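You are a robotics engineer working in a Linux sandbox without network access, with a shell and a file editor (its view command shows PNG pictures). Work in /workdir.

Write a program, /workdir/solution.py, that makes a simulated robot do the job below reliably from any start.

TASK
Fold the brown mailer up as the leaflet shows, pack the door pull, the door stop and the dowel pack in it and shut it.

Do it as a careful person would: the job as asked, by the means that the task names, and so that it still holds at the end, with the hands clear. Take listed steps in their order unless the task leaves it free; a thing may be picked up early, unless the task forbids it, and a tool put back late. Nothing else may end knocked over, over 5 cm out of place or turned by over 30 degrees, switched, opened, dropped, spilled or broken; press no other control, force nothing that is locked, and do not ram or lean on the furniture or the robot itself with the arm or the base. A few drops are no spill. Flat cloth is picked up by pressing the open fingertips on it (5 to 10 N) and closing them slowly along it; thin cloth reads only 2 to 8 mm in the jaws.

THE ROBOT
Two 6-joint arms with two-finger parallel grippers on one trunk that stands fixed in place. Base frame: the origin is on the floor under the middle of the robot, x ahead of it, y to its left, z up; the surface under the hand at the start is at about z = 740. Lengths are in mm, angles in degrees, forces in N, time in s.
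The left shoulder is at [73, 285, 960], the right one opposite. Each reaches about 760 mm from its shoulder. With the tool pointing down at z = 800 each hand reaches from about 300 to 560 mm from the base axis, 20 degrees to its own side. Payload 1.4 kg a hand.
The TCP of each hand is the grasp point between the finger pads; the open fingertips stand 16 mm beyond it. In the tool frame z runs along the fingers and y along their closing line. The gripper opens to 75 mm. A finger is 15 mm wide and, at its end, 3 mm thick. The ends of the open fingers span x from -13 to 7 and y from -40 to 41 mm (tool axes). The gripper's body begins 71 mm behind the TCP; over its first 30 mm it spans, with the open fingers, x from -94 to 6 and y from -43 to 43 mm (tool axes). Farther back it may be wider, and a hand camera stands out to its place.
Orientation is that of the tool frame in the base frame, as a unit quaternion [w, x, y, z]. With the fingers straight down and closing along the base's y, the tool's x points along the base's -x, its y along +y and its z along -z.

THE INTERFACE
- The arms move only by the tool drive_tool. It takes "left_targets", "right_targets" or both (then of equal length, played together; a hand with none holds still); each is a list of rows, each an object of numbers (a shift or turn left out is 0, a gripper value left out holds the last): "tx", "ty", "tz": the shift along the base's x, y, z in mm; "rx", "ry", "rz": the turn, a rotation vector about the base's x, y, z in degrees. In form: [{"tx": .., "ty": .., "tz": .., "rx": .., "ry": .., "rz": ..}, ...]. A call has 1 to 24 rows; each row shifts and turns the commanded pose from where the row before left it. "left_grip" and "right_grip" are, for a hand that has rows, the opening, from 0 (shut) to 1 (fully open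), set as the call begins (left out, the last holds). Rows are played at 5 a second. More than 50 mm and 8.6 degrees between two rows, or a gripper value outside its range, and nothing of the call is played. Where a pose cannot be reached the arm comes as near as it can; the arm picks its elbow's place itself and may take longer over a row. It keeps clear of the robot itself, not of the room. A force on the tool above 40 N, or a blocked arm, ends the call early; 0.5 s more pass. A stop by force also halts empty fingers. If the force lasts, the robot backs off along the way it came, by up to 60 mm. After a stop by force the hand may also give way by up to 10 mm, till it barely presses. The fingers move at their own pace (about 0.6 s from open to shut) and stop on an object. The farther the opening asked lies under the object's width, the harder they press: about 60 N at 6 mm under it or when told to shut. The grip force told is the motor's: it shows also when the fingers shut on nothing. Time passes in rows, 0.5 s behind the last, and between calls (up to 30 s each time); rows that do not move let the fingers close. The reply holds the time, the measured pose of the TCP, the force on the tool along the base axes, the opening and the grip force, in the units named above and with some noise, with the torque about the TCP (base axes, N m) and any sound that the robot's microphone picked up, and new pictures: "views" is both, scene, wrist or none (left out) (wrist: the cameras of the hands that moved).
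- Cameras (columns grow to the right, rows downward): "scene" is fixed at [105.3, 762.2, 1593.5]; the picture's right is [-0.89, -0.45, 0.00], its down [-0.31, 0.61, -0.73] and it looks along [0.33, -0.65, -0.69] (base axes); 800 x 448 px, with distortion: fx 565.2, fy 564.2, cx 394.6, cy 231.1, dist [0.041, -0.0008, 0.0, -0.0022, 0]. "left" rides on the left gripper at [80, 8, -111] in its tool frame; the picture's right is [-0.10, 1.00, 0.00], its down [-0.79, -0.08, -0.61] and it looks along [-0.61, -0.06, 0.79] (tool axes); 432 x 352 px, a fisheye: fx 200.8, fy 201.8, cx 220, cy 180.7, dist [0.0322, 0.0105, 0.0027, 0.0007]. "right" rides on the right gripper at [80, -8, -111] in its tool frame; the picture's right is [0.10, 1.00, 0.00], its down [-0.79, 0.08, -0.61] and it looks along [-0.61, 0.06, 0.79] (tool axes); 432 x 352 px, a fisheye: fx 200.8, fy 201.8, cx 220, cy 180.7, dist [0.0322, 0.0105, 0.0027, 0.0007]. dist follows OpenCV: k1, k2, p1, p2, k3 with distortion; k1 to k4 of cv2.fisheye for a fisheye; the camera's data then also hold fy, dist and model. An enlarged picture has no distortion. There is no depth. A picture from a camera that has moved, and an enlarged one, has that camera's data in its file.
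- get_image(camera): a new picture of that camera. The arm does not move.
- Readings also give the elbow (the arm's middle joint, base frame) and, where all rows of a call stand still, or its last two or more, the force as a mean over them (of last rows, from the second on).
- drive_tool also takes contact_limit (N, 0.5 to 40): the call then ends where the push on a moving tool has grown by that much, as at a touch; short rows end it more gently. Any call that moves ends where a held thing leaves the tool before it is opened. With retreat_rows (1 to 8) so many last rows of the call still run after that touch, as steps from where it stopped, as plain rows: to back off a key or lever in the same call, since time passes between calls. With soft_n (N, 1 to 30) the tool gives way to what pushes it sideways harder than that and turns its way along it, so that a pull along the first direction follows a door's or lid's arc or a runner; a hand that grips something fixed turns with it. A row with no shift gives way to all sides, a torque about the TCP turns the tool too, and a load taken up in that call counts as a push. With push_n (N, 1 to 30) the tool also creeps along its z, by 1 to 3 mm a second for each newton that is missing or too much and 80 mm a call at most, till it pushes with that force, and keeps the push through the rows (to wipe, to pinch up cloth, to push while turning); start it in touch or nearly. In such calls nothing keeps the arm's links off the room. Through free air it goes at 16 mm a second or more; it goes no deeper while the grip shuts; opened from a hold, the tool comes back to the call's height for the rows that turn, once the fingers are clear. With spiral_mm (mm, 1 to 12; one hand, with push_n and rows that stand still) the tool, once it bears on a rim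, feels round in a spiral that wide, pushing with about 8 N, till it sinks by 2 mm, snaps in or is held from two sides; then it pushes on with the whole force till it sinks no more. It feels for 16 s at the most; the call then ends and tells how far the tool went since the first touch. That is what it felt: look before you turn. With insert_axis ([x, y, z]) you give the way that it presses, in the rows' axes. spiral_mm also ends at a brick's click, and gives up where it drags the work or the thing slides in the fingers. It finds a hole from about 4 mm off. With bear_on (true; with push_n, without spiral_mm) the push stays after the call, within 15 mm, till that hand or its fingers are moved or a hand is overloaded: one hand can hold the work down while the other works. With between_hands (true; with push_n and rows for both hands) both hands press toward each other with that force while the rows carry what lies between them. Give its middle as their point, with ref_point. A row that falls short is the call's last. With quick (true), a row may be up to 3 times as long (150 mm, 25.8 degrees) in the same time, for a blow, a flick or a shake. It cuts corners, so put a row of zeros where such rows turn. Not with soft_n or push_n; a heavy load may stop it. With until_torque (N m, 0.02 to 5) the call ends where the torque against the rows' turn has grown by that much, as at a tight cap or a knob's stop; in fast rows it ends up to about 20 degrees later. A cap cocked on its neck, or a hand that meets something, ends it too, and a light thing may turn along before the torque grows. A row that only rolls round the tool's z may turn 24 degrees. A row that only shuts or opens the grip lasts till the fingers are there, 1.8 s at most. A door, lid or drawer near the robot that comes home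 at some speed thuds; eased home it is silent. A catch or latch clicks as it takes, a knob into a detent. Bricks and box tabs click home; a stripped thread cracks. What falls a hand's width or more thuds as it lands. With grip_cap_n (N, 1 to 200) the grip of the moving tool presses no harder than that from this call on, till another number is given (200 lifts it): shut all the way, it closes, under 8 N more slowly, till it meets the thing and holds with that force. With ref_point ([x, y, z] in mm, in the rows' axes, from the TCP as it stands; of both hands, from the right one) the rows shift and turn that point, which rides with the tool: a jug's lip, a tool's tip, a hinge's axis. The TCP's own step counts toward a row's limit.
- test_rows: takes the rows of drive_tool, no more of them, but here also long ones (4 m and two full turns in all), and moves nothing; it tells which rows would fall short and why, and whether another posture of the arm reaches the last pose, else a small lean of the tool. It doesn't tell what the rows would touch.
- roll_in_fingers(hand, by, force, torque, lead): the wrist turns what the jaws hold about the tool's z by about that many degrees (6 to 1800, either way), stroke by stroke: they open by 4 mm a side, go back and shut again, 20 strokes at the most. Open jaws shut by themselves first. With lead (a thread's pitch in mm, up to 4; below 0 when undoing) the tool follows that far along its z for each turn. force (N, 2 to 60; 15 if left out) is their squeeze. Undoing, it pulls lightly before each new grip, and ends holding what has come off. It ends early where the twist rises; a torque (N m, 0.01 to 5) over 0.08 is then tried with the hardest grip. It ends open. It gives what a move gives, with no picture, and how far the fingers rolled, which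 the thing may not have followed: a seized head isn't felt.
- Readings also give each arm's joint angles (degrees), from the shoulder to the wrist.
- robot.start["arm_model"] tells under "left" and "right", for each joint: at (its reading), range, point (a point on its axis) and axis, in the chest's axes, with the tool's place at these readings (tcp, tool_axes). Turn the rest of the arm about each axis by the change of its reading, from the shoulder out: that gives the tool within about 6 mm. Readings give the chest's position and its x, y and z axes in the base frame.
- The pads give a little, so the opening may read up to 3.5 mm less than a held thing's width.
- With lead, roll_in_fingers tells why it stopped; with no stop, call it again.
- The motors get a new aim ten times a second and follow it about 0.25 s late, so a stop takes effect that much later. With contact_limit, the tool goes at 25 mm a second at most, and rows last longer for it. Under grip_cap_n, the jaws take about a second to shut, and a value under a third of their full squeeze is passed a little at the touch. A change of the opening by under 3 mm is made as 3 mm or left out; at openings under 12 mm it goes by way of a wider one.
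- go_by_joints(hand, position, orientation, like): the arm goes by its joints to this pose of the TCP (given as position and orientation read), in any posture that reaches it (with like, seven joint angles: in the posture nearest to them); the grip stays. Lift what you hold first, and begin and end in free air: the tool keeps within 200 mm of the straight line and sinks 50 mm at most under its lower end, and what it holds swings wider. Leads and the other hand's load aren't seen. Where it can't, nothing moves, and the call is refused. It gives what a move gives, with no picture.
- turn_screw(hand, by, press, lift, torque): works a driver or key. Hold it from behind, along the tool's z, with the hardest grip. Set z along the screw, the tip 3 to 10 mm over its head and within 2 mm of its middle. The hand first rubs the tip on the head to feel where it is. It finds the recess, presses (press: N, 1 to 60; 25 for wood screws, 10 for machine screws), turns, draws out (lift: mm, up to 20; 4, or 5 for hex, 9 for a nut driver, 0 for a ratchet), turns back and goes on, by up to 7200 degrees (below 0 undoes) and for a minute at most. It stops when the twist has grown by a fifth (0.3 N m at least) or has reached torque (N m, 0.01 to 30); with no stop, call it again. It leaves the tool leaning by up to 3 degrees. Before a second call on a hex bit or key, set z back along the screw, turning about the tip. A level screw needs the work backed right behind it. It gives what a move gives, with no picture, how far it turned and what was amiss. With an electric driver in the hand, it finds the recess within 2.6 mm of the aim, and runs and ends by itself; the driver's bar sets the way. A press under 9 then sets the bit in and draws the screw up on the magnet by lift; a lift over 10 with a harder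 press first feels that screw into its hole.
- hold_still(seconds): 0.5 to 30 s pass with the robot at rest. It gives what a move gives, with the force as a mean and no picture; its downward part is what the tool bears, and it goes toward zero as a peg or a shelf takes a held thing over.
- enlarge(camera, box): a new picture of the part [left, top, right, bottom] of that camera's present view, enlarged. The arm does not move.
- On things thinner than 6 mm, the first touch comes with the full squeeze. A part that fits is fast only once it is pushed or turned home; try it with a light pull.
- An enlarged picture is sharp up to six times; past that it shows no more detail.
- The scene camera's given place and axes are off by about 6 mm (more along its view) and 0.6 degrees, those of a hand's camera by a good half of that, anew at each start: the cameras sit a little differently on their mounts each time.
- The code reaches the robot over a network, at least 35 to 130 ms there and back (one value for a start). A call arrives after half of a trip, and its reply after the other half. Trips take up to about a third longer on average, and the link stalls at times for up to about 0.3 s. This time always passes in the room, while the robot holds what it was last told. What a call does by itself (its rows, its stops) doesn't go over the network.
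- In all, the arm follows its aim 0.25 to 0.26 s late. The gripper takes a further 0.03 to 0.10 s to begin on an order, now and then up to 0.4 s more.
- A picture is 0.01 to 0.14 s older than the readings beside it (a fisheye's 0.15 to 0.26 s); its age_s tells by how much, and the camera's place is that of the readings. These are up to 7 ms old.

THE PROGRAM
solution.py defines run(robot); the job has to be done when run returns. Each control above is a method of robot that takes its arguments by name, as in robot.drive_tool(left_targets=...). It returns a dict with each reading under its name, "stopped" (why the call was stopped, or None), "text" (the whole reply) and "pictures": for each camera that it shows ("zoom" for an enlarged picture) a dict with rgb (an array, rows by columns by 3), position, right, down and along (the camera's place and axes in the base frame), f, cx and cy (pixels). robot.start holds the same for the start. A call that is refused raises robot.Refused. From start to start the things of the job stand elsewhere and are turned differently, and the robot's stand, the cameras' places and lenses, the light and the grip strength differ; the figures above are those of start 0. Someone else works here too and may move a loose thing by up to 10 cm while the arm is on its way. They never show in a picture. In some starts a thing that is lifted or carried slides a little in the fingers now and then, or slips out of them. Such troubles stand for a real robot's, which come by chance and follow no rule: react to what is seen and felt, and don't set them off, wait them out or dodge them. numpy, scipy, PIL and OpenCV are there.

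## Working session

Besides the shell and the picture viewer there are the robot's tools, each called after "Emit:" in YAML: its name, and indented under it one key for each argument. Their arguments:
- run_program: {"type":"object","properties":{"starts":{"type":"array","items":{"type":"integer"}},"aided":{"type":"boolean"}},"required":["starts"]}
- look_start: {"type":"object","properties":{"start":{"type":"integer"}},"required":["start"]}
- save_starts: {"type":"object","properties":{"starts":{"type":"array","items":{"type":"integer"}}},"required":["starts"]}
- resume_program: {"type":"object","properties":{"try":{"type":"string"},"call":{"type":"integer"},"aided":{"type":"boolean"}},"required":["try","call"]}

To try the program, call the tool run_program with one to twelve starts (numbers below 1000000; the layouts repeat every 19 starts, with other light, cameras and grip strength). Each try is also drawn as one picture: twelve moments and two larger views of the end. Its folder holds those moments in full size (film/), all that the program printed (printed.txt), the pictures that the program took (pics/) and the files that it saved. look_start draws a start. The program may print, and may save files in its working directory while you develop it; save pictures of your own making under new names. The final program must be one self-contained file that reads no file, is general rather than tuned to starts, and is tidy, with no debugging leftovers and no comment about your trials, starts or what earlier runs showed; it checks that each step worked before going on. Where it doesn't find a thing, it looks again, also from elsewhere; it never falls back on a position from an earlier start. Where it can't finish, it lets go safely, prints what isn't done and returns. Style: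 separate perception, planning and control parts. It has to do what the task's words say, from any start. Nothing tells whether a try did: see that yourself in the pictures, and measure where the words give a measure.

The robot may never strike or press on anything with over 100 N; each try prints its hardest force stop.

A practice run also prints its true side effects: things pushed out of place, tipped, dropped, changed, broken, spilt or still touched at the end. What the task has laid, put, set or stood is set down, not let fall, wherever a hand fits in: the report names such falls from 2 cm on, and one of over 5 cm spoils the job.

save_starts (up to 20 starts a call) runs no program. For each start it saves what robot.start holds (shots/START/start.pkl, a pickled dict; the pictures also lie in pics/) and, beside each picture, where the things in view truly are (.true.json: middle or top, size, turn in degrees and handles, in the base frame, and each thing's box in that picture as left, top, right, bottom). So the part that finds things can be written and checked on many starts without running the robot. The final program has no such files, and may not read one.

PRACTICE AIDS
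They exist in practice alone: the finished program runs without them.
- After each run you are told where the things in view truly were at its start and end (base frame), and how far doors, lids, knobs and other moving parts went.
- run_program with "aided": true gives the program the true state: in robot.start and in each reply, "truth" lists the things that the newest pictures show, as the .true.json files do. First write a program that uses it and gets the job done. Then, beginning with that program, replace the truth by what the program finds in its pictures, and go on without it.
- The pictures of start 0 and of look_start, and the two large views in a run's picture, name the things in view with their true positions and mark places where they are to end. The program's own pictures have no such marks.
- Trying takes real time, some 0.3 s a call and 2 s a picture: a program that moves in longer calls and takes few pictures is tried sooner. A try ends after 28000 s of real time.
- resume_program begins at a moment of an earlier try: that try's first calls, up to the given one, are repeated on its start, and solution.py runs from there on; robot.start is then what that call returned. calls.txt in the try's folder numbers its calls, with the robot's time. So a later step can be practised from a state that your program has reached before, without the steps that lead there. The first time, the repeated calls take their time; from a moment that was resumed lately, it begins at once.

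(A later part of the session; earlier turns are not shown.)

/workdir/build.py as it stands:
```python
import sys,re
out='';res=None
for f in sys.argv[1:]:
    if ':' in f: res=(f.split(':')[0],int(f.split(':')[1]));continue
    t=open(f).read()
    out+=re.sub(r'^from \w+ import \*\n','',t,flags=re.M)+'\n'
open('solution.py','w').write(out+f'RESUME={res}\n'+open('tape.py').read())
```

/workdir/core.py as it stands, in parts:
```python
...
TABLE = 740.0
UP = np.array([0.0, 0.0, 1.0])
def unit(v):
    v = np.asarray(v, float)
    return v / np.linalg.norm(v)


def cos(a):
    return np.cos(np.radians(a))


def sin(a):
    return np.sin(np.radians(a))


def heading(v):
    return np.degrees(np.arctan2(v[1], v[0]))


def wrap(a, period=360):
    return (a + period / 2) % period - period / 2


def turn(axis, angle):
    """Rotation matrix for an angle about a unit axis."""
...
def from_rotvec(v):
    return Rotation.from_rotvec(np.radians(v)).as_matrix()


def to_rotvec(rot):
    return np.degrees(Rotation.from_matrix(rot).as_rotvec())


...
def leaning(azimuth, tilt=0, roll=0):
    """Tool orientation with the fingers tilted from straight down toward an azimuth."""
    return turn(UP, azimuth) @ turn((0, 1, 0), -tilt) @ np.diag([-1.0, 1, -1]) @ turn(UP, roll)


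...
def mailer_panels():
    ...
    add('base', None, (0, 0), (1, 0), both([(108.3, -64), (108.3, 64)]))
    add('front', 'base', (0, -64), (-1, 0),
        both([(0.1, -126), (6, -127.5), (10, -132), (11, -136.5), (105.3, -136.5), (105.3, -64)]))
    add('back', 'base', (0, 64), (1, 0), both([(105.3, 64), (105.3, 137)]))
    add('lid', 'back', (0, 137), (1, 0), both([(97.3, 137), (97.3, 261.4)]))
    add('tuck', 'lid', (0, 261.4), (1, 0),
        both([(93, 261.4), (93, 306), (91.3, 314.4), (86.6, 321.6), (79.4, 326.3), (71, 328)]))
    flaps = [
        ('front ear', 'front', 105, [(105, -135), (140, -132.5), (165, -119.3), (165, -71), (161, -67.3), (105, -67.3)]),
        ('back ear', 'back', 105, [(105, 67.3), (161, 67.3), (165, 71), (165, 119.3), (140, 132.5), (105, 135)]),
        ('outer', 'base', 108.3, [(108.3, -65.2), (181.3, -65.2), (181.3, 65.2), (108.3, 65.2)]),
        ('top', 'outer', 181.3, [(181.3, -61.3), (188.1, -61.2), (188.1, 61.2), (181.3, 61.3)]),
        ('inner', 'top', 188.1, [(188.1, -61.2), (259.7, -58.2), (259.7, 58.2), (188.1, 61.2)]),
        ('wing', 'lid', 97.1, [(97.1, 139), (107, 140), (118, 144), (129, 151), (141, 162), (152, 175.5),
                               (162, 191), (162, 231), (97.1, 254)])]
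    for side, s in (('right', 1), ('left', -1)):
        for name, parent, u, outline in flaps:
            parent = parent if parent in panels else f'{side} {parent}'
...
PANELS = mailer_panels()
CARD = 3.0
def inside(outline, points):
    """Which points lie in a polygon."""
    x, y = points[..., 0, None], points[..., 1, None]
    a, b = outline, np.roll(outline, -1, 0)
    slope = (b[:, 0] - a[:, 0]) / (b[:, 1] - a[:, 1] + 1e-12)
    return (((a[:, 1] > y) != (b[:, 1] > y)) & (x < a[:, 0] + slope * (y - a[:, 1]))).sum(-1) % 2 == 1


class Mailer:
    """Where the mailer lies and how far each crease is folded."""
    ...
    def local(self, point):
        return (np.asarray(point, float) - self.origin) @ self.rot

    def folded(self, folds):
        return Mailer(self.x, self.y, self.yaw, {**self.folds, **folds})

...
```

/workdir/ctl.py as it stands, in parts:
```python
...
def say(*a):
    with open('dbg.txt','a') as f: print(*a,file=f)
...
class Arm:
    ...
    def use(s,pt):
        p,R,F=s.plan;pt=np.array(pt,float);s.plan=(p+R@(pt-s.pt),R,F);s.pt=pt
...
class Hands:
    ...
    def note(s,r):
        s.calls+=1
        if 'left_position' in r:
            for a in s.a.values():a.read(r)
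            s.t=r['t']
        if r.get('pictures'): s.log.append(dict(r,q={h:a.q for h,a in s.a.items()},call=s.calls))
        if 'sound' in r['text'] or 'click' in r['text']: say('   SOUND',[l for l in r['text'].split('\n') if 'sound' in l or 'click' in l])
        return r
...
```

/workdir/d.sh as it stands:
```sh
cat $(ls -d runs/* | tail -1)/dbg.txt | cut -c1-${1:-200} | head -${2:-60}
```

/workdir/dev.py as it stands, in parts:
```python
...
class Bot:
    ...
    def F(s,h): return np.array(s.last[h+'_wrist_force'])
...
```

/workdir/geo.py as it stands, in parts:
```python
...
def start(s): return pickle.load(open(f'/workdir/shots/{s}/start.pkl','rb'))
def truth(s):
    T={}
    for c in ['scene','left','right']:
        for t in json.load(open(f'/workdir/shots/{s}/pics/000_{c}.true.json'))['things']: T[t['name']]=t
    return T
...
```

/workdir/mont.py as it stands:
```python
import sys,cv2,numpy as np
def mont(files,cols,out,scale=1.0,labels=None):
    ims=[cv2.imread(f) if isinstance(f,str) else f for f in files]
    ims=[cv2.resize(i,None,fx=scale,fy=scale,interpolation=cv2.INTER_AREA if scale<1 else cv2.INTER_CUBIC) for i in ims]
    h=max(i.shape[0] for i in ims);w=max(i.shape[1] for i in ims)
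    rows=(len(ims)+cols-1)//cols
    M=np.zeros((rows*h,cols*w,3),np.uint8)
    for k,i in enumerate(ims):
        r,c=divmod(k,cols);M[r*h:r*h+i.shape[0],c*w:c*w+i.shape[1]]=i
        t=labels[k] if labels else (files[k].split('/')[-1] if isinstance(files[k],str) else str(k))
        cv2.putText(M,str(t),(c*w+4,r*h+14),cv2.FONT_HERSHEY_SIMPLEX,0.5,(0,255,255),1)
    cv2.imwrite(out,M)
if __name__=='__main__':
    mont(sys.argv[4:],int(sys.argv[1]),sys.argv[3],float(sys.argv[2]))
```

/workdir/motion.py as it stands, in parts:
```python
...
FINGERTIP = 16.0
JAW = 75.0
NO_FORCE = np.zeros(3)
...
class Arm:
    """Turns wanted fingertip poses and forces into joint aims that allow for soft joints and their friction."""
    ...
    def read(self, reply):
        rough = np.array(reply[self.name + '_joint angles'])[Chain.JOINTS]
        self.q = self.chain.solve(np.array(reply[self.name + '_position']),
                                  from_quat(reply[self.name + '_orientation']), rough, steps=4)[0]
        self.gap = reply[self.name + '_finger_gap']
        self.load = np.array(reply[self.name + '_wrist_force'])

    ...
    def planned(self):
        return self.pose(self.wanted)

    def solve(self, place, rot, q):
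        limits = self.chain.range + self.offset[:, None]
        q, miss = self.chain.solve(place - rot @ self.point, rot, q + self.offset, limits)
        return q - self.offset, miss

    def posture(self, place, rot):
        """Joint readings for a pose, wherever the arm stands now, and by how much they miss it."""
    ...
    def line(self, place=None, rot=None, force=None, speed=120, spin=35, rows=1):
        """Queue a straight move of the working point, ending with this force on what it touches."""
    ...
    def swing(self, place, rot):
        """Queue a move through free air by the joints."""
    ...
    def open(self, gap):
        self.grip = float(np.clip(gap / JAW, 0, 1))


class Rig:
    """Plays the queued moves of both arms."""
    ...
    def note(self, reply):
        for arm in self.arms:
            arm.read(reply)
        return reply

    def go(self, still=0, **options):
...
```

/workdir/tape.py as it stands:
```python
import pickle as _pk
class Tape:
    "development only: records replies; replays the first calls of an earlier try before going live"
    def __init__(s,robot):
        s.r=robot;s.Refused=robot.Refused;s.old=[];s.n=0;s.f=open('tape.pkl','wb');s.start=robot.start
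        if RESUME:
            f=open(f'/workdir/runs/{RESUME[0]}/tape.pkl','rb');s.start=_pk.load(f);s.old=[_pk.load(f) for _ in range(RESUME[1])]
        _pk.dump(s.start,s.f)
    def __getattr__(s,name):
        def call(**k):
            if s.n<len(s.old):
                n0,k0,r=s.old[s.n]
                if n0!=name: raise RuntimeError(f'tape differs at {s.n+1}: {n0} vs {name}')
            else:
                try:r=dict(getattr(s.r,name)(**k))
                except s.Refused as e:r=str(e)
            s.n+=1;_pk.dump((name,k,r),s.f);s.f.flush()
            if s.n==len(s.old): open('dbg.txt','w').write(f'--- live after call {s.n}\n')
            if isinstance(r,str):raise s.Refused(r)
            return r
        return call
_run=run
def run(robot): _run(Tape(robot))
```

View /workdir/tmp/m.png

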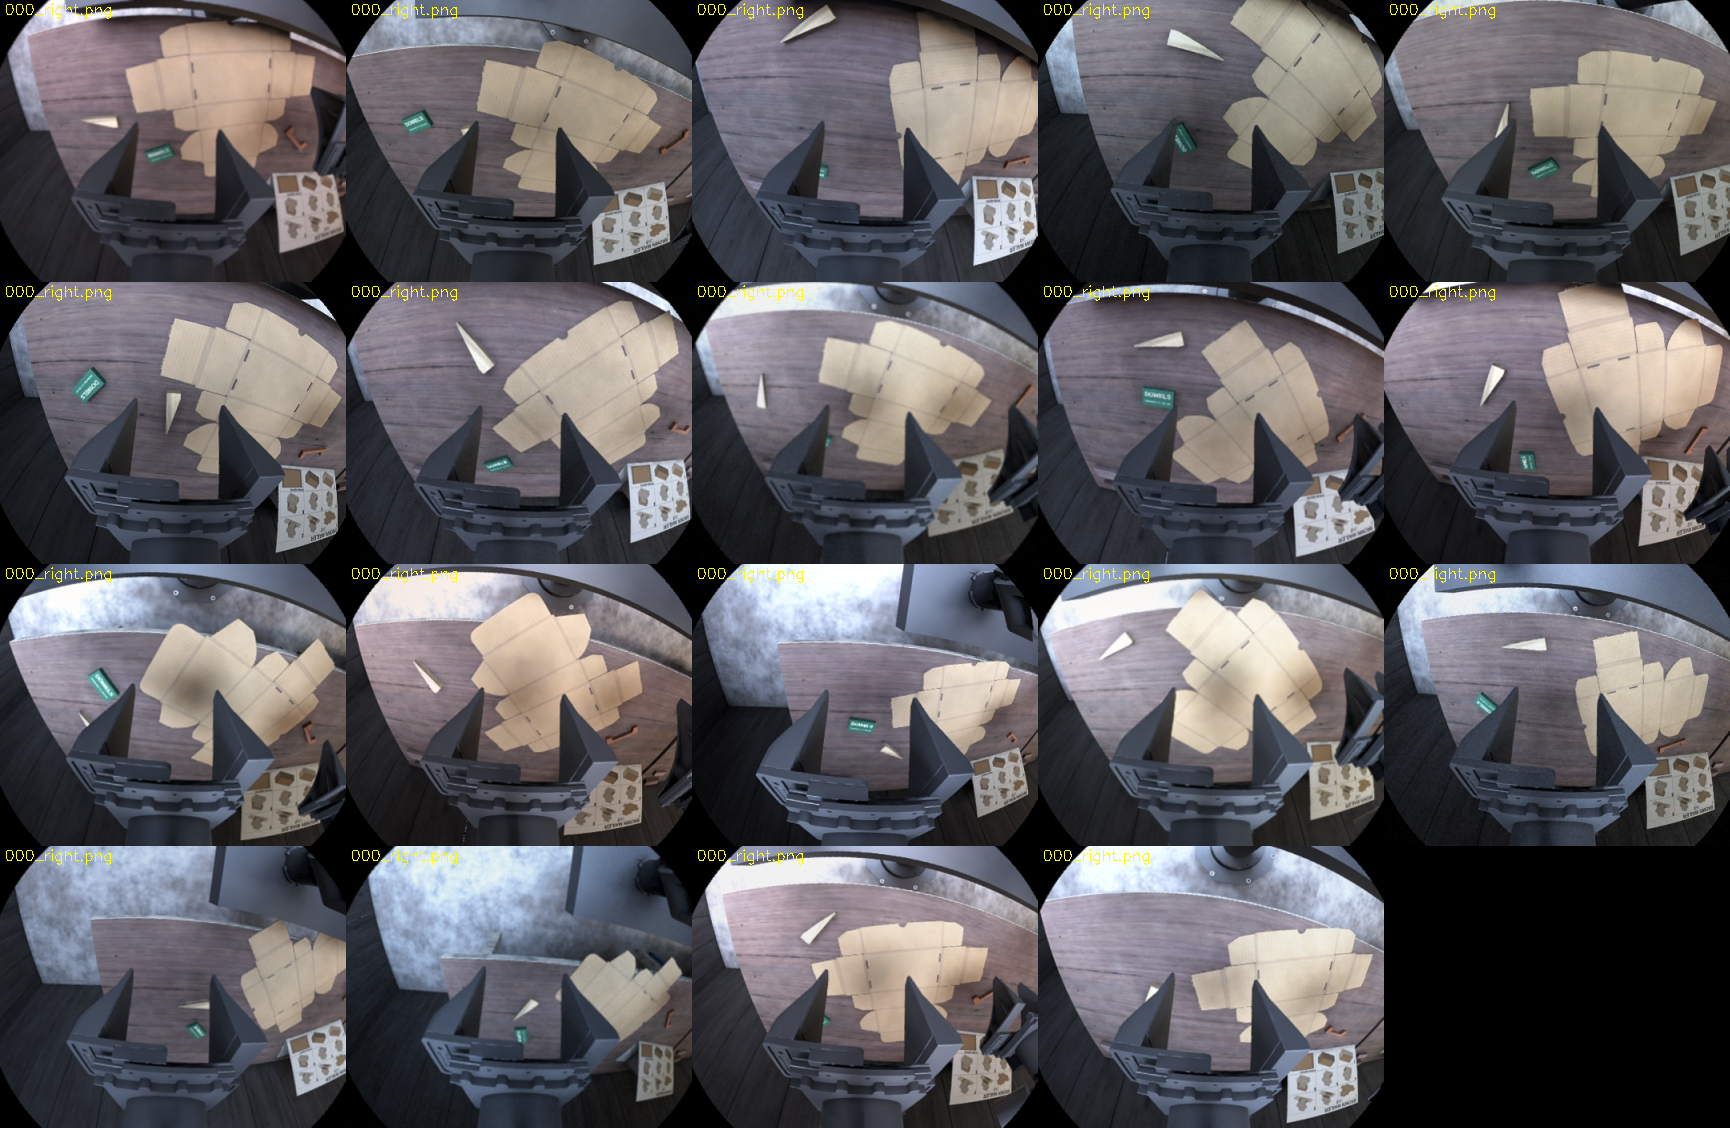

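```bash
cd /workdir && cat > sight.py <<'E'
from motion import *


class View:
    """A picture with the camera that took it."""

    def __init__(self, picture, place=None, rot=None, hidden=None):
        self.picture = picture
        self.rgb = picture['rgb']
        self.place = np.array(picture['position'], float) if place is None else place
        self.rot = np.column_stack([picture[k] for k in ('right', 'down', 'along')]) if rot is None else rot
        self.hidden = np.zeros(self.rgb.shape[:2], bool) if hidden is None else hidden

    def moved(self, change):
        """The same picture as seen by a camera shifted and turned a little."""
        return View(self.picture, self.place + change[:3], from_rotvec(change[3:]) @ self.rot, self.hidden)

    def project(self, points):
        """Pixels of points in the room; those that the lens cannot see land far outside the picture."""
        lens = self.picture
        x, y, z = np.moveaxis((points - self.place) @ self.rot, -1, 0)
        if lens.get('model') == 'fisheye':
            r = np.hypot(x, y) + 1e-9
            angle = np.arctan2(r, z)
            gain = angle * np.polyval([*lens['dist'][::-1], 1], angle ** 2) / r
            a, b, seen = x * gain, y * gain, angle < 1.4
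        else:
            a, b = x / np.maximum(z, 1), y / np.maximum(z, 1)
            r2 = a * a + b * b
            k1, k2, p1, p2, k3 = lens.get('dist', np.zeros(5))
            gain = np.polyval([k3, k2, k1, 1], r2)
            a, b = (a * gain + 2 * p1 * a * b + p2 * (r2 + 2 * a * a),
                    b * gain + 2 * p2 * a * b + p1 * (r2 + 2 * b * b))
            seen = (z > 1) & (r2 < 1.5)
        pixels = np.stack([lens['cx'] + lens['f'] * a, lens['cy'] + lens.get('fy', lens['f']) * b], -1)
        return np.where(seen[..., None], pixels, -1000.0)

    def shows(self, pixels):
        """Which pixels lie in the picture and are not covered."""
        return map_coordinates((~self.hidden).astype(np.uint8), [pixels[..., 1], pixels[..., 0]], order=0) > 0

    def sample(self, image, pixels):
        return map_coordinates(image, [pixels[..., 1], pixels[..., 0]], order=1)

    def yellowness(self):
        """High on card and pale wood, low on the table, the floor and the robot, in light and in shade."""
        r, g, b = np.log(gaussian_filter(self.rgb.astype(np.float32), (0.8, 0.8, 0)) + 12).transpose(2, 0, 1)
        return g - b - 0.25 * (r - g)


def gripper_solids(gap):
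    """Point sets in the tool frame whose hulls hold the fingers and the gripper's body."""
    profile = [(0, -6, 2.5), (20, -20, 6), (40, -38, 13), (55, -58, 18), (68, -90, 22), (74, -94, 24)]
    solids = [[(x, s * y, FINGERTIP - h) for h, back, thick in (lower, upper)
               for x in np.linspace(back, 6.5, 5) for y in (gap / 2, gap / 2 + thick)]
              for s in (1, -1) for lower, upper in zip(profile, profile[1:])]
    wide = max(48, gap / 2 + 24)
    solids.append([(x, y, z) for x in (-94, -40, 6.5) for y in np.linspace(-wide, wide, 7) for z in (-55, -100)])
    solids.append([(-44 + 32 * cos(a), 32 * sin(a), z) for a in range(0, 360, 30) for z in (-100, -150, -200)])
    return [np.array(solid, float) for solid in solids]


class HandCamera:
    """The camera on one hand, with what has been learnt about its mount."""

    def __init__(self, arm, start):
        self.arm = arm
        view = View(start['pictures'][arm.name])
        tcp, rot = arm.chain.pose(arm.q)
        self.nominal = (view.place - tcp) @ rot, rot.T @ view.rot
        self.mount = np.zeros(6)

    def pose(self, q, mount):
        tcp, rot = self.arm.chain.pose(q)
        return tcp + rot @ (self.nominal[0] + mount[:3]), rot @ from_rotvec(mount[3:]) @ self.nominal[1]

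    def view(self, picture):
        q = self.arm.q + self.arm.offset
        view = View(picture, *self.pose(q, self.mount))
        tcp, rot = self.arm.chain.pose(q)
        hidden = np.zeros(view.hidden.shape, np.uint8)
        for solid in gripper_solids(self.arm.gap):
            pixels = view.project(tcp + solid @ rot.T)
            cv2.fillConvexPoly(hidden, cv2.convexHull(pixels[pixels[:, 0] > -999].astype(np.int32)), 1)
        rows, columns = np.indices(hidden.shape)
        hidden[np.hypot(columns - picture['cx'], rows - picture['cy']) > 1.12 * picture['f']] = 1
        view.hidden = cv2.dilate(hidden, np.ones((13, 13), np.uint8)) > 0
        return view


def table_grid(x_range, y_range, step, height=TABLE):
    x, y = np.meshgrid(np.arange(*x_range, step), np.arange(*y_range, step), indexing='ij')
    return np.stack([x, y, np.full(x.shape, height)], -1).astype(float)


def flat_outline():
    """Points round the rim of the flat blank, with their outward normals."""
    points, normals = [], []
    for panel in PANELS.values():
        for a, b in zip(panel['outline'], np.roll(panel['outline'], -1, 0)):
            count = round(np.linalg.norm(b - a) / 6)
            for f in (np.arange(count) + 0.5) / max(count, 1):
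                point, normal = a + f * (b - a), unit([b[1] - a[1], a[0] - b[0]])
                beyond = point + np.outer([1, 5], normal)
                if not any(inside(other['outline'], beyond).any() for other in PANELS.values()):
                    points.append([*point, CARD])
                    normals.append([*normal, 0])
    return np.array(points), np.array(normals)


FLAT_OUTLINE = flat_outline()


def search_blank(view):
    """Rough pose of the flat blank: the best match of its outline to the card colour on the table."""
    step, half = 8, 46
    grid = table_grid((200 - half * step, 620 + half * step), (-350 - half * step, 350 + half * step), step)
    pixels = view.project(grid)
    seen, colour = view.shows(pixels), view.sample(view.yellowness(), pixels)
    low, high = np.percentile(colour[seen], [40, 96])
    card = (np.clip(2 * (colour - (low + high) / 2) / (high - low + 1e-3), -0.7, 0.7) * seen).astype(np.float32)
    best = None
    for yaw in range(-180, 180, 5):
        shape = np.zeros((2 * half + 1, 2 * half + 1), np.uint8)
        for panel in PANELS.values():
            corners = panel['outline'] @ turn(UP, yaw)[:2, :2].T / step + half
            cv2.fillPoly(shape, [np.round(corners[:, ::-1]).astype(np.int32)], 1)
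        template = 1.5 * shape - 0.5 * cv2.dilate(shape, np.ones((9, 9), np.uint8))
        score = cv2.matchTemplate(card, template.astype(np.float32), cv2.TM_CCORR)
        i, j = np.unravel_index(score.argmax(), score.shape)
        if best is None or score[i, j] > best[0]:
            best = score[i, j], Mailer(*grid[i + half, j + half, :2], yaw)
    return best[1]


def register(view, blank, reaches=(22, 14, 8, 5, 3, 3)):
    """Correct a view's camera pose by the rim of the flat blank; also gives how many rim points fit."""
    image = gaussian_filter(view.rgb.astype(np.float32) @ np.float32([0.3, 0.9, -0.6]), 0.7)
    points, outward = blank.point(FLAT_OUTLINE[0]), FLAT_OUTLINE[1] @ blank.rot.T
    fitting = 0
    for reach in reaches:
        pixels = view.project(points)
        along = view.project(points + np.cross(UP, outward)) - pixels
        normal = along[:, ::-1] * [1, -1] / (np.linalg.norm(along, axis=1)[:, None] + 1e-9)
        normal *= np.sign(((view.project(points + outward) - pixels) * normal).sum(1))[:, None]
        offsets = np.arange(-reach - 1.5, reach + 1.6, 0.5)
        across = pixels[:, None] + offsets[:, None] * normal[:, None]
        profile, seen = view.sample(image, across), view.shows(across)
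        found, strength = peaks((profile[:, :-2] - profile[:, 2:]) * seen[:, :-2] * seen[:, 2:])
        good = (strength > 4) & view.shows(pixels)
        if good.sum() < 40:
            return view, 0
        target = pixels + (offsets[1] + 0.5 * found)[:, None] * normal
        for _ in range(4):
            def misfit(change):
                return ((view.moved(change).project(points[good]) - target[good]) * normal[good]).sum(1)
            change, residual = robust_step(misfit, np.array([20, 20, 20, 6, 6, 6.0]))
            view = view.moved(change)
        fitting = int((np.abs(residual) < 0.8).sum())
    return view, fitting


def peaks(curves):
    """Place, to a fraction of a step, and height of the top of each row."""
    rows, top = np.arange(len(curves)), curves[:, 1:-1].argmax(1) + 1
    a, b, c = curves[rows, top - 1], curves[rows, top], curves[rows, top + 1]
    return top + np.clip(0.5 * (a - c) / np.minimum(a - 2 * b + c, -1e-6), -1, 1), b


def robust_step(misfit, spread):
    """One Gauss-Newton step that gives little weight to outliers; spread is how far each unknown may go."""
    residual = misfit(np.zeros(len(spread)))
    jac = np.stack([(misfit(0.01 * e) - residual) / 0.01 for e in np.eye(len(spread))], 1)
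    scale = max(0.4, 1.5 * np.median(np.abs(residual)))
    weight = 1 / (1 + (residual / scale) ** 2) ** 2 / scale ** 2
    normal = jac.T @ (weight[:, None] * jac) + np.diag(1 / spread ** 2)
    return -np.linalg.solve(normal, jac.T @ (weight * residual)), residual


def calibrate(sightings, blank):
    """Fit the joint offsets and camera mounts to views registered on the blank; gives the blank's pose and the misfit.

    A sighting is (hand camera, joint readings, registered view)."""
    cameras = list(dict.fromkeys(camera for camera, _, _ in sightings))
    prior = np.r_[0.01, 0.01, 0.01, np.tile(np.r_[[0.35] * 6, [0.3] * 3, [1.5] * 3], len(cameras))]

    def unpack(x):
        return Mailer(blank.x + x[0], blank.y + x[1], blank.yaw + x[2]), dict(zip(cameras, x[3:].reshape(-1, 12)))

    def misfit(x):
        moved, unknowns = unpack(x)
        errors = []
        for camera, q, view in sightings:
            place, rot = camera.pose(q + unknowns[camera][:6], unknowns[camera][6:])
            errors += [moved.local(place) - blank.local(view.place),
                       4 * to_rotvec(moved.rot.T @ rot @ view.rot.T @ blank.rot)]
        return np.r_[np.concatenate(errors), prior * x]

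    rough = least_squares(misfit, np.zeros(len(prior)), max_nfev=5)
    fit = least_squares(misfit, rough.x, loss='soft_l1', f_scale=2.5, max_nfev=8)
    moved, unknowns = unpack(fit.x)
    for camera in cameras:
        camera.arm.offset, camera.mount = unknowns[camera][:6], unknowns[camera][6:]
    return moved, np.sqrt(np.mean(fit.fun[:6 * len(sightings)] ** 2))
E
cat > t1.py <<'E'
from sight import *
import geo,time
from mont import mont
np.set_printoptions(precision=1,suppress=True,linewidth=200)
ims=[]
for s in range(19):
    st=geo.start(s);T=geo.truth(s)['brown mailer'];out=[]
    for h in('left','right'):
        a=Arm(h,st);v=HandCamera(a,st).view(st['pictures'][h]);t=time.time();b=search_blank(v);t1=time.time();v2,n=register(v,b)
        out.append(f"{b.x-T['centre'][0]:5.0f} {b.y-T['centre'][1]:5.0f} {wrap(b.yaw-T['yaw']):4.0f} n={n} {t1-t:.1f} {time.time()-t1:.1f}")
        if s<4:
            im=v.rgb[...,::-1].copy();im[v.hidden]=im[v.hidden]//2+np.uint8([0,0,90])
            for u in v2.project(b.point(FLAT_OUTLINE[0])):cv2.circle(im,tuple(u.round().astype(int)),1,(0,255,0),-1)
            ims.append(im)
    print(s,out)
mont(ims,4,'tmp/m.png')
E
python3 t1.py
```

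```text
0 ['  -11    46   -1 n=206 0.1 0.0', '   13     6    4 n=273 0.1 0.0']
1 ['    3   -10   -1 n=239 0.1 0.0', '   -5   -10   -1 n=244 0.1 0.0']
2 ['   11    -4   -1 n=203 0.1 0.0', '   11     4   -1 n=187 0.1 0.0']
3 ['   -6     0   -6 n=218 0.1 0.0', '    2    -8   -1 n=211 0.1 0.0']
4 ['   11   -15    2 n=224 0.1 0.0', '  -13    -7    2 n=265 0.1 0.0']
5 ['    5     4    3 n=216 0.1 0.0', '   13    20   -2 n=268 0.1 0.0']
6 ['  -22    12   -4 n=213 0.1 0.0', '    2    -4    1 n=246 0.1 0.0']
7 ['   -1   -14   -6 n=207 0.1 0.0', '   -9   -14   -1 n=259 0.1 0.0']
8 ['   -7   -16    5 n=175 0.1 0.0', '   25    16    0 n=202 0.1 0.0']
9 ['   14    -2    1 n=222 0.1 0.0', '  -10    -2    1 n=238 0.1 0.0']
10 ['    8   -16   -4 n=197 0.1 0.0', '  -16    32    1 n=242 0.1 0.0']
11 ['  -17    13    0 n=223 0.1 0.0', '    7    13   -5 n=242 0.1 0.0']
12 ['    1     1   -3 n=239 0.1 0.0', '    1   -63    2 n=219 0.1 0.0']
13 ['    1    -3   -4 n=162 0.1 0.0', '   -7    13    6 n=185 0.1 0.0']
14 ['  -14    -4   -2 n=207 0.1 0.0', '   18    20   -2 n=247 0.1 0.0']
15 ['  -12     3    0 n=232 0.1 0.0', '   -4   -37    0 n=218 0.1 0.0']
16 ['   -5    25    1 n=209 0.1 0.0', '   -5    25    6 n=189 0.1 0.0']
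17 ['  -12    20    1 n=226 0.1 0.0', '    4    28   -4 n=216 0.1 0.0']
18 ['   20     5    2 n=172 0.1 0.0', '   20     5   -3 n=247 0.1 0.0']
```

View /workdir/tmp/m.png

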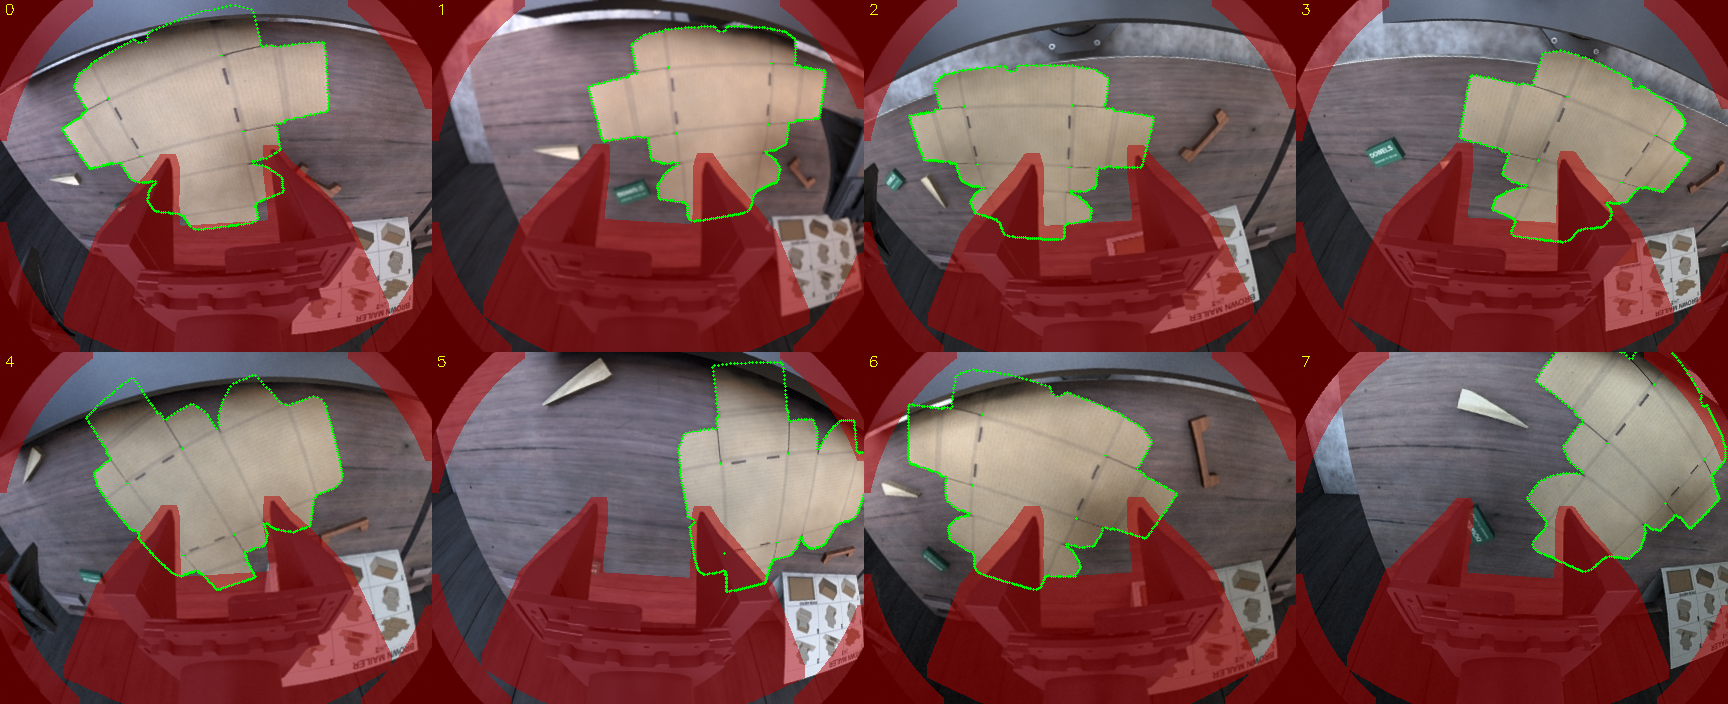

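```bash
cd /workdir && python3 - <<'E'
t=open('sight.py').read()
t=t.replace("""    solids.append([(x, y, z) for x in (-94, -40, 6.5) for y in np.linspace(-wide, wide, 7) for z in (-55, -100)])
""","""    for half, ends in ((wide, (-57, -74)), (45, (-60, -100))):
        solids.append([(x, y, z) for x in (-94, -40, 6.5) for y in np.linspace(-half, half, 7) for z in ends])
""")
open('sight.py','w').write(t)
E
cat > base.py <<'E'
from sight import *


def rest_pose(arm):
    """Where an arm waits: high, on its own side and out of the other's way."""
    return np.array([250, 470 * arm.side, 960.0]), leaning(35 * arm.side)


def viewpoints(arm, camera, target, count):
    """Varied hand poses from which the camera faces the target."""
    spread = np.random.default_rng(1)
    poses = []
    for _ in range(600):
        azimuth = heading(target - arm.chain.points[0])
        rot = from_rotvec([*spread.uniform(-32, 32, 2), 0]) @ leaning(azimuth, 8, spread.uniform(-95, 95))
        gaze = rot @ unit([-0.35, 0, 1])
        place = target + [*spread.uniform(-40, 40, 2), 0] - gaze * spread.uniform(240, 380)
        place = place - rot @ (camera.nominal[0] - arm.point)
        if not (290 < place[0] < 490 and -70 < place[1] * arm.side < 300 and place[2] > TABLE + 100):
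            continue
        q, miss = arm.posture(place, rot)
        if miss < 0.5 and np.abs(q[:, None] - arm.chain.range).min() > 8:
            poses.append((q[5], place, rot))
        if len(poses) == count:
            break
    return [pose[1:] for pose in sorted(poses, key=lambda pose: pose[0])]


class Bench(Rig):
    """The robot with its cameras, and what it knows of the mailer."""

    def __init__(self, robot):
        super().__init__(robot)
        self.cameras = {arm: HandCamera(arm, robot.start) for arm in self.arms}
        self.box = None

    def shoot(self, arm):
        self.reply = self.note(self.robot.get_image(camera=arm.name))
        return self.cameras[arm].view(self.reply['pictures'][arm.name])

    def rest(self, *arms):
        for arm in arms:
            arm.use()
            arm.swing(*rest_pose(arm))
        self.go()

    def calibrate(self):
        found = []
        for arm in self.arms:
            view = self.cameras[arm].view(self.robot.start['pictures'][arm.name])
            blank = search_blank(view)
            found.append((register(view, blank)[1], blank))
        blank = max(found, key=lambda item: item[0])[1]
        self.rest(*self.arms)
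        sightings = []
        for arm in self.arms:
            camera = self.cameras[arm]
            target = 0.5 * blank.point([0, 50, 0]) + 0.5 * np.array([400, 90 * arm.side, TABLE])
            for pose in viewpoints(arm, camera, target, 12):
                arm.swing(*pose)
                self.go(still=2)
                view = self.shoot(arm)
                view, fitting = register(view, search_blank(view))
                say('cal', arm.name, pose[0], fitting)
            self.rest(arm)
E
cat > t2.py <<'E'
from base import *
import geo
np.set_printoptions(precision=1,suppress=True,linewidth=200)
st=geo.start(17)
for h in('left','right'):
    a=Arm(h,st);c=HandCamera(a,st)
    for tg in([350,20*a.side,740],[460,140*a.side,740]):
        P=viewpoints(a,c,np.array(tg,float),12);print(h,len(P))
        if h=='right':
            for p,R in P:print(p,a.posture(p,R)[0])
E
python3 t2.py
```

```text
left 12
left 12
right 12
[332.8 -86.2 847.9] [ 40.1   8.5 123.9  31.7  80.4 -82.2]
[338.5   8.5 877.2] [ 56.4  33.6  82.   63.1  95.7 -79.9]
[ 353.7 -121.5  862.2] [ 30.8   5.7 123.5  31.2  76.8 -65.5]
[ 327.5 -186.4  876.2] [ 10.7  -8.1 136.4  30.8  58.4 -64.9]
[322.1  -9.3 866.8] [ 63.   42.7  76.1  71.6 111.6 -57.9]
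[350.7 -11.7 853.4] [ 55.7  50.4  62.8  77.8 103.5 -55.7]
[ 321.5 -193.2  919.7] [  4.2  15.  103.8  67.6  54.4 -31.7]
[ 322.1 -100.2  955.8] [30.2 20.6 82.9 75.3 75.  -8.6]
[340.3 -57.7 858.7] [26.2 29.1 97.6 47.9 60.4  4.9]
[360.2 -49.2 853.5] [24.5 44.5 77.1 64.9 58.1 11.4]
[ 375.4 -128.2  932.3] [ 8.7 30.9 84.3 71.4 53.  20.3]
[338.  -68.4 854.7] [ 22.1  22.6 110.7  37.2  62.3  41. ]
right 12
[ 436.6 -198.8  849.5] [ 15.6  20.2 107.2  41.2  77.6 -84.6]
[ 332.3 -289.   865.6] [-15.2  -9.3 141.5  30.6  51.  -75.3]
[ 332.1 -201.8  861.7] [ 20.  -11.8 143.   17.2  85.6 -20. ]
[ 355.7 -173.5  859. ] [ 25.4  -6.  140.7  10.5  89.3 -19.5]
[ 350.3 -111.8  883.9] [ 51.7  26.6  99.   54.9 124.3 -13.2]
[ 335.1 -221.5  924.1] [ -1.4  -0.4 118.1  49.2  61.9  -1.3]
[ 359.9 -183.1  887.7] [  9.4   5.6 118.9  37.5  69.    1.6]
[ 330.9 -136.   905.9] [ 35.3  -8.3 128.9  30.2 104.5  32.6]
[ 448.7 -182.3  857.3] [ 1.6 39.2 83.7 57.1 63.6 40.5]
[ 366.2 -140.3  918.4] [ 20.9  -2.  120.5  37.   89.8  63.7]
[322.9 -58.1 922.3] [ 50.2  18.6  92.5  66.1 117.5  73.6]
[393.4 -48.7 857.5] [ 46.9  23.8 104.   38.7 125.9  86.1]
```

```bash
cd /workdir && python3 - <<'E'
t=open('sight.py').read()
t=t.replace('''def search_blank(view):
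    """Rough pose of the flat blank: the best match of its outline to the card colour on the table."""''','''def search_blank(view, near=None):
    """Rough pose of the flat blank: the best match of its outline to the card colour on the table."""''')
t=t.replace('''    for yaw in range(-180, 180, 5):
''','''    for yaw in range(-180, 180, 5) if near is None else near.yaw + np.arange(-16, 17, 4):
''')
t=t.replace('''        i, j = np.unravel_index(score.argmax(), score.shape)
''','''        if near is not None:
            score[np.linalg.norm(grid[half:-half, half:-half] - near.origin, axis=-1) > 130] = -1e9
        i, j = np.unravel_index(score.argmax(), score.shape)
''')
t=t.replace('''def peaks(curves):''','''def sight_blank(view, blank):
    """The view with its camera placed where it must be if the flat blank lies at this pose."""
    rough = search_blank(view, blank)
    view = View(view.picture, blank.point(rough.local(view.place)), blank.rot @ rough.rot.T @ view.rot, view.hidden)
    return register(view, blank)


def peaks(curves):''')
open('sight.py','w').write(t)
t=open('base.py').read()
t=t[:t.index("                view = self.shoot(arm)\n")]+'''                view, fitting = sight_blank(self.shoot(arm), blank)
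                if fitting > 100:
                    sightings.append((camera, arm.q, view))
            self.rest(arm)
        self.box, misfit = calibrate(sightings, blank)
        say('calibrated', len(sightings), round(misfit, 2), [self.box.x, self.box.y, self.box.yaw], *[np.r_[a.offset, self.cameras[a].mount] for a in self.arms])

    def find_flat(self, arm):
        view = self.shoot(arm)
        seen, fitting = sight_blank(view, self.box)
        rot = view.rot @ seen.rot.T
        place = view.place + rot @ (self.box.origin - seen.place)
        self.box = Mailer(place[0], place[1], heading(rot @ self.box.rot[:, 0]), self.box.folds)
        say('flat', fitting, place, self.box.yaw)

    def drag(self, arm, handle, goal, closing):
        """Slide the mailer to a goal with both open fingertips pressed on a spot of it."""
        box = self.box
        spin = wrap(goal.yaw - box.yaw)
        start = box.point(handle)
        rot = leaning(closing - spin / 2)
        arm.use()
        arm.open(JAW)
        arm.swing(start + 70 * UP, rot)
        self.go()
        arm.line(start + 10 * UP, speed=70)
        arm.line(start, speed=20)
        arm.line(force=-14 * UP, rows=3)
        self.go()
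        self.show(arm)
        count = 1 + int(max(abs(spin) / 4, np.linalg.norm(goal.origin - box.origin) / 12))
        for f in np.arange(1, count + 1) / count:
            place = start + f * (goal.point(handle) - start)
            arm.line(place, turn(UP, f * spin) @ rot, force=-14 * UP + 4 * unit(goal.point(handle) - start + 1e-3))
        self.go()
        self.show(arm)
        arm.line(force=NO_FORCE, rows=3)
        arm.line(goal.point(handle) + 150 * UP)
        self.go(still=1)
        self.box = goal
'''
open('base.py','w').write(t)
E
cat > devx.py <<'E'
from base import *
np.set_printoptions(precision=1,suppress=True,linewidth=200)
def say(*a):
    with open('dbg.txt','a') as f: print(*[round(float(x),1) if isinstance(x,float) else np.array(x) if isinstance(x,list) and x and isinstance(x[0],float) else x for x in a],file=f)
def pname(n): return n.replace('brown mailer ','').replace(' wall top',' top').replace(' wall','').replace('lid wing','wing').replace('tuck flap','tuck')
def short(n): return n.replace('left ','L').replace('right ','R').replace('front ear','fe').replace('back ear','be')
class DevMix:
    def note(s,r):
        if 'left_position' in r: Rig.note(s,r)
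        for l in r['text'].split('\n'):
            if 'sound' in l or 'click' in l or 'heard' in l: say('   SOUND',l)
        return r
    def n(s): return s.robot.__dict__.get('n',0)
    def show(s,a,tag=''):
        p,R=a.pose();p0,R0=a.planned();say(f'[{s.n()}]',tag,a.name[0],'tip',s.box.local(p),'err',(p-p0)@s.box.rot,to_rotvec(R@R0.T)@s.box.rot,'F',a.load@s.box.rot,'gap',a.gap)
    def tie(s):
        t=[t for t in s.robot.start['truth'] if t['name']=='brown mailer'][0];s.T0=Mailer(*t['centre'][:2],t['yaw']),s.box
    def cal(s,p): return s.T0[1].point(s.T0[0].local(p))
    def truth(s,r,tag='',take=True):
        T=r.get('truth',[]);box=s.box;F={pname(t['name']):t['now'] for t in T if 'now' in t};txt=''
        for t in T:
            if t['name']=='brown mailer':
                p=s.cal(t['centre']);box=Mailer(p[0],p[1],t['yaw']+s.T0[1].yaw-s.T0[0].yaw,box.folds);txt=f"{p[0]:.0f} {p[1]:.0f} z{t['centre'][2]:.0f} yaw {box.yaw:.1f} tilt {t['tilt']}"
        say(f'[{s.n()}]',tag,'TRUTH',txt,' '.join(f"{short(k)}={v:.0f}" for k,v in sorted(F.items()) if abs(v)>.7))
        if take: s.box=box.folded(F)
    def look(s,c='scene',tag='',box=None,take=True):
        r=s.note(s.robot.get_image(camera=c) if box is None else s.robot.enlarge(camera=c,box=box));s.truth(r,tag,take);return r
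class Dev(DevMix,Bench):pass
E
cat > b.sh <<'E'
python3 build.py core.py motion.py sight.py base.py devx.py "$@"
E
cat > x1.py <<'E'
def run(robot):
    H=Dev(robot);L,R=H.arms
    H.calibrate();H.tie();H.look('scene',take=False)
    H.drag(R,(0,0,3),Mailer(400,-20,-125),40)
    H.find_flat(R);H.truth(H.reply,take=False)
E
sh b.sh x1.py; python3 - <<'E'
import geo
for s in (13,8,3):print(s,[(n,t['centre'][:2],t['yaw']) for n,t in geo.truth(s).items() if 'yaw' in t and 'centre' in t])
E
```

```text
13 [('brown mailer', [391.0, -43.0], -131.0), ('door pull', [493.0, 400.0], -93.0), ('door stop', [296.0, -409.0], -58.0), ('dowel pack', [652.0, -384.0], -60.0)]
8 [('brown mailer', [431.0, 74.0], -135.0), ('door pull', [417.0, 365.0], 145.0), ('door stop', [280.0, -244.0], -73.0), ('dowel pack', [407.0, -245.0], 86.0)]
3 [('brown mailer', [302.0, -102.0], -114.0), ('door pull', [272.0, 197.0], -156.0), ('door stop', [296.0, -415.0], 79.0), ('dowel pack', [514.0, -435.0], -150.0)]
```

Emit:
run_program:
  starts: [13]
  aided: true

```text
start 13: the program ran to its end; ended at 95 s after 57 calls; force stops 0; side effects: none; picture: runs/027_start13/film.png
truly, at the start (base frame, mm): brown mailer middle [391.0, -43.0, 741.0], turned -131.0 degrees; door pull middle [493.0, 400.0, 748.0], turned -93.0 degrees; brown mailer inside top [394.0, -46.0, 743.0], turned -131.0 degrees; door stop middle [296.0, -409.0, 748.0], turned -58.0 degrees; dowel pack middle [652.0, -384.0, 748.0], turned -60.0 degrees; brown mailer front wall middle [315.0, 23.0, 741.0], turned to 0.0 degrees (shut 90.0, open 0.0); brown mailer right front ear middle [228.0, -78.0, 741.0], turned to -0.0 degrees (shut 90.0, open 0.0); brown mailer right wall top middle [268.0, -182.0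, 741.0], turned to 0.0 degrees (shut 90.0, open 0.0); brown mailer right outer wall middle [295.0, -152.0, 741.0], turned to 0.0 degrees (shut 90.0, open 0.0); brown mailer right inner wall middle [242.0, -211.0, 741.0], turned to 0.0 degrees (shut 90.0, open 0.0); brown mailer left front ear middle [405.0, 123.0, 741.0], turned to -0.0 degrees (shut 90.0, open 0.0); brown mailer right back ear middle [377.0, -209.0, 741.0], turned to 0.0 degrees (shut 90.0, open 0.0); brown mailer left outer wall middle [486.0, 66.0, 741.0], turned to 0.0 degrees (shut 90.0, open 0.0); brown mailer back wall middle [466.0, -109.0, 741.0], turned to -0.0 degrees (shut 90.0, open 0.0); brown mailer right lid wing middle [458.0, -268.0, 741.0], turned to 0.0 degrees (shut 90.0, open 0.0); brown mailer left wall top middle [513.0, 96.0, 741.0], turned to 0.0 degrees (shut 90.0, open 0.0)
truly, at the end (base frame, mm): brown mailer middle [393.0, -39.0, 742.0], turned -131.0 degrees; door pull middle [493.0, 400.0, 748.0], turned -93.0 degrees; brown mailer inside top [396.0, -42.0, 743.0], turned -131.0 degrees; door stop middle [296.0, -409.0, 748.0], turned -58.0 degrees; dowel pack middle [652.0, -384.0, 748.0], turned -60.0 degrees; brown mailer front wall middle [318.0, 27.0, 742.0], turned to 0.0 degrees (shut 90.0, open 0.0); brown mailer back wall middle [469.0, -106.0, 742.0], turned to -0.0 degrees (shut 90.0, open 0.0); brown mailer left outer wall middle [489.0, 70.0, 742.0], turned to 0.0 degrees (shut 90.0, open 0.0); brown mailer left front ear middle [407.0, 127.0, 742.0], turned to 0.0 degrees (shut 90.0, open 0.0); brown mailer left back ear middle [556.0, -4.0, 742.0], turned to 0.0 degrees (shut 90.0, open 0.0); brown mailer right outer wall middle [297.0, -148.0,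 742.0], turned to 0.0 degrees (shut 90.0, open 0.0); brown mailer left wall top middle [515.0, 100.0, 742.0], turned to 0.0 degrees (shut 90.0, open 0.0); brown mailer right front ear middle [230.0, -74.0, 742.0], turned to 0.0 degrees (shut 90.0, open 0.0); brown mailer right back ear middle [379.0, -205.0, 742.0], turned to 0.0 degrees (shut 90.0, open 0.0); brown mailer right wall top middle [271.0, -178.0, 742.0], turned to 0.0 degrees (shut 90.0, open 0.0); brown mailer lid middle [543.0, -171.0, 742.0], turned to 0.0 degrees (shut 90.0, open 0.0)
truly, parts that move: brown mailer front wall turns from 90 (shut) to 0 (open) degrees: 0 at the start, 0 to 0 on the way, 0 at the end; brown mailer right front ear turns from 90 (shut) to 0 (open) degrees: -0 at the start, -0 to -0 on the way, 0 at the end; brown mailer right wall top turns from 90 (shut) to 0 (open) degrees: 0 at the start, 0 to 0 on the way, 0 at the end; brown mailer right outer wall turns from 90 (shut) to 0 (open) degrees: 0 at the start, 0 to 0 on the way, 0 at the end; brown mailer right inner wall turns from 90 (shut) to 0 (open) degrees: 0 at the start, 0 to 0 on the way, 0 at the end; brown mailer left front ear turns from 90 (shut) to 0 (open) degrees: -0 at the start, -0 to -0 on the way, 0 at the end; brown mailer right back ear turns from 90 (shut) to 0 (open) degrees: 0 at the start, 0 to 0 on the way, 0 at the end; brown mailer left outer wall turns from 90 (shut) to 0 (open) degrees: 0 at the start, 0 to 0 on the way, 0 at the end
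```

```bash
cd /workdir && sh d.sh
```

```text
calibrated 24 1.3 [ 390.   -43.2 -131.5] [-0.5 -0.   1.  -0.9 -0.7  2.7 -4.9 -2.   0.8  0.1  0.1  0. ] [-0.7 -0.5  1.5 -0.9 -0.4  3.7  1.8 -1.3 -1.8 -0.   0.1  0.3]
[52]  TRUTH 390 -43 z741 yaw -131.5 tilt 0 
[54]  r tip [-3.2 -4.2  0.1] err [-3.2 -4.2 -2.9] [-0.   0.5  0.3] F [-0.  -0.7 14.7] gap 74.9
[55]  r tip [-11.7  -7.1   0.7] err [12.2  0.9 -2.3] [-0.6 -2.8 -1.4] F [ 7.9 -0.1 14.2] gap 74.8
flat 177 [387.7 -42.  742.7] -131.1
[57]  TRUTH 392 -39 z742 yaw -131.5 tilt 0 
```

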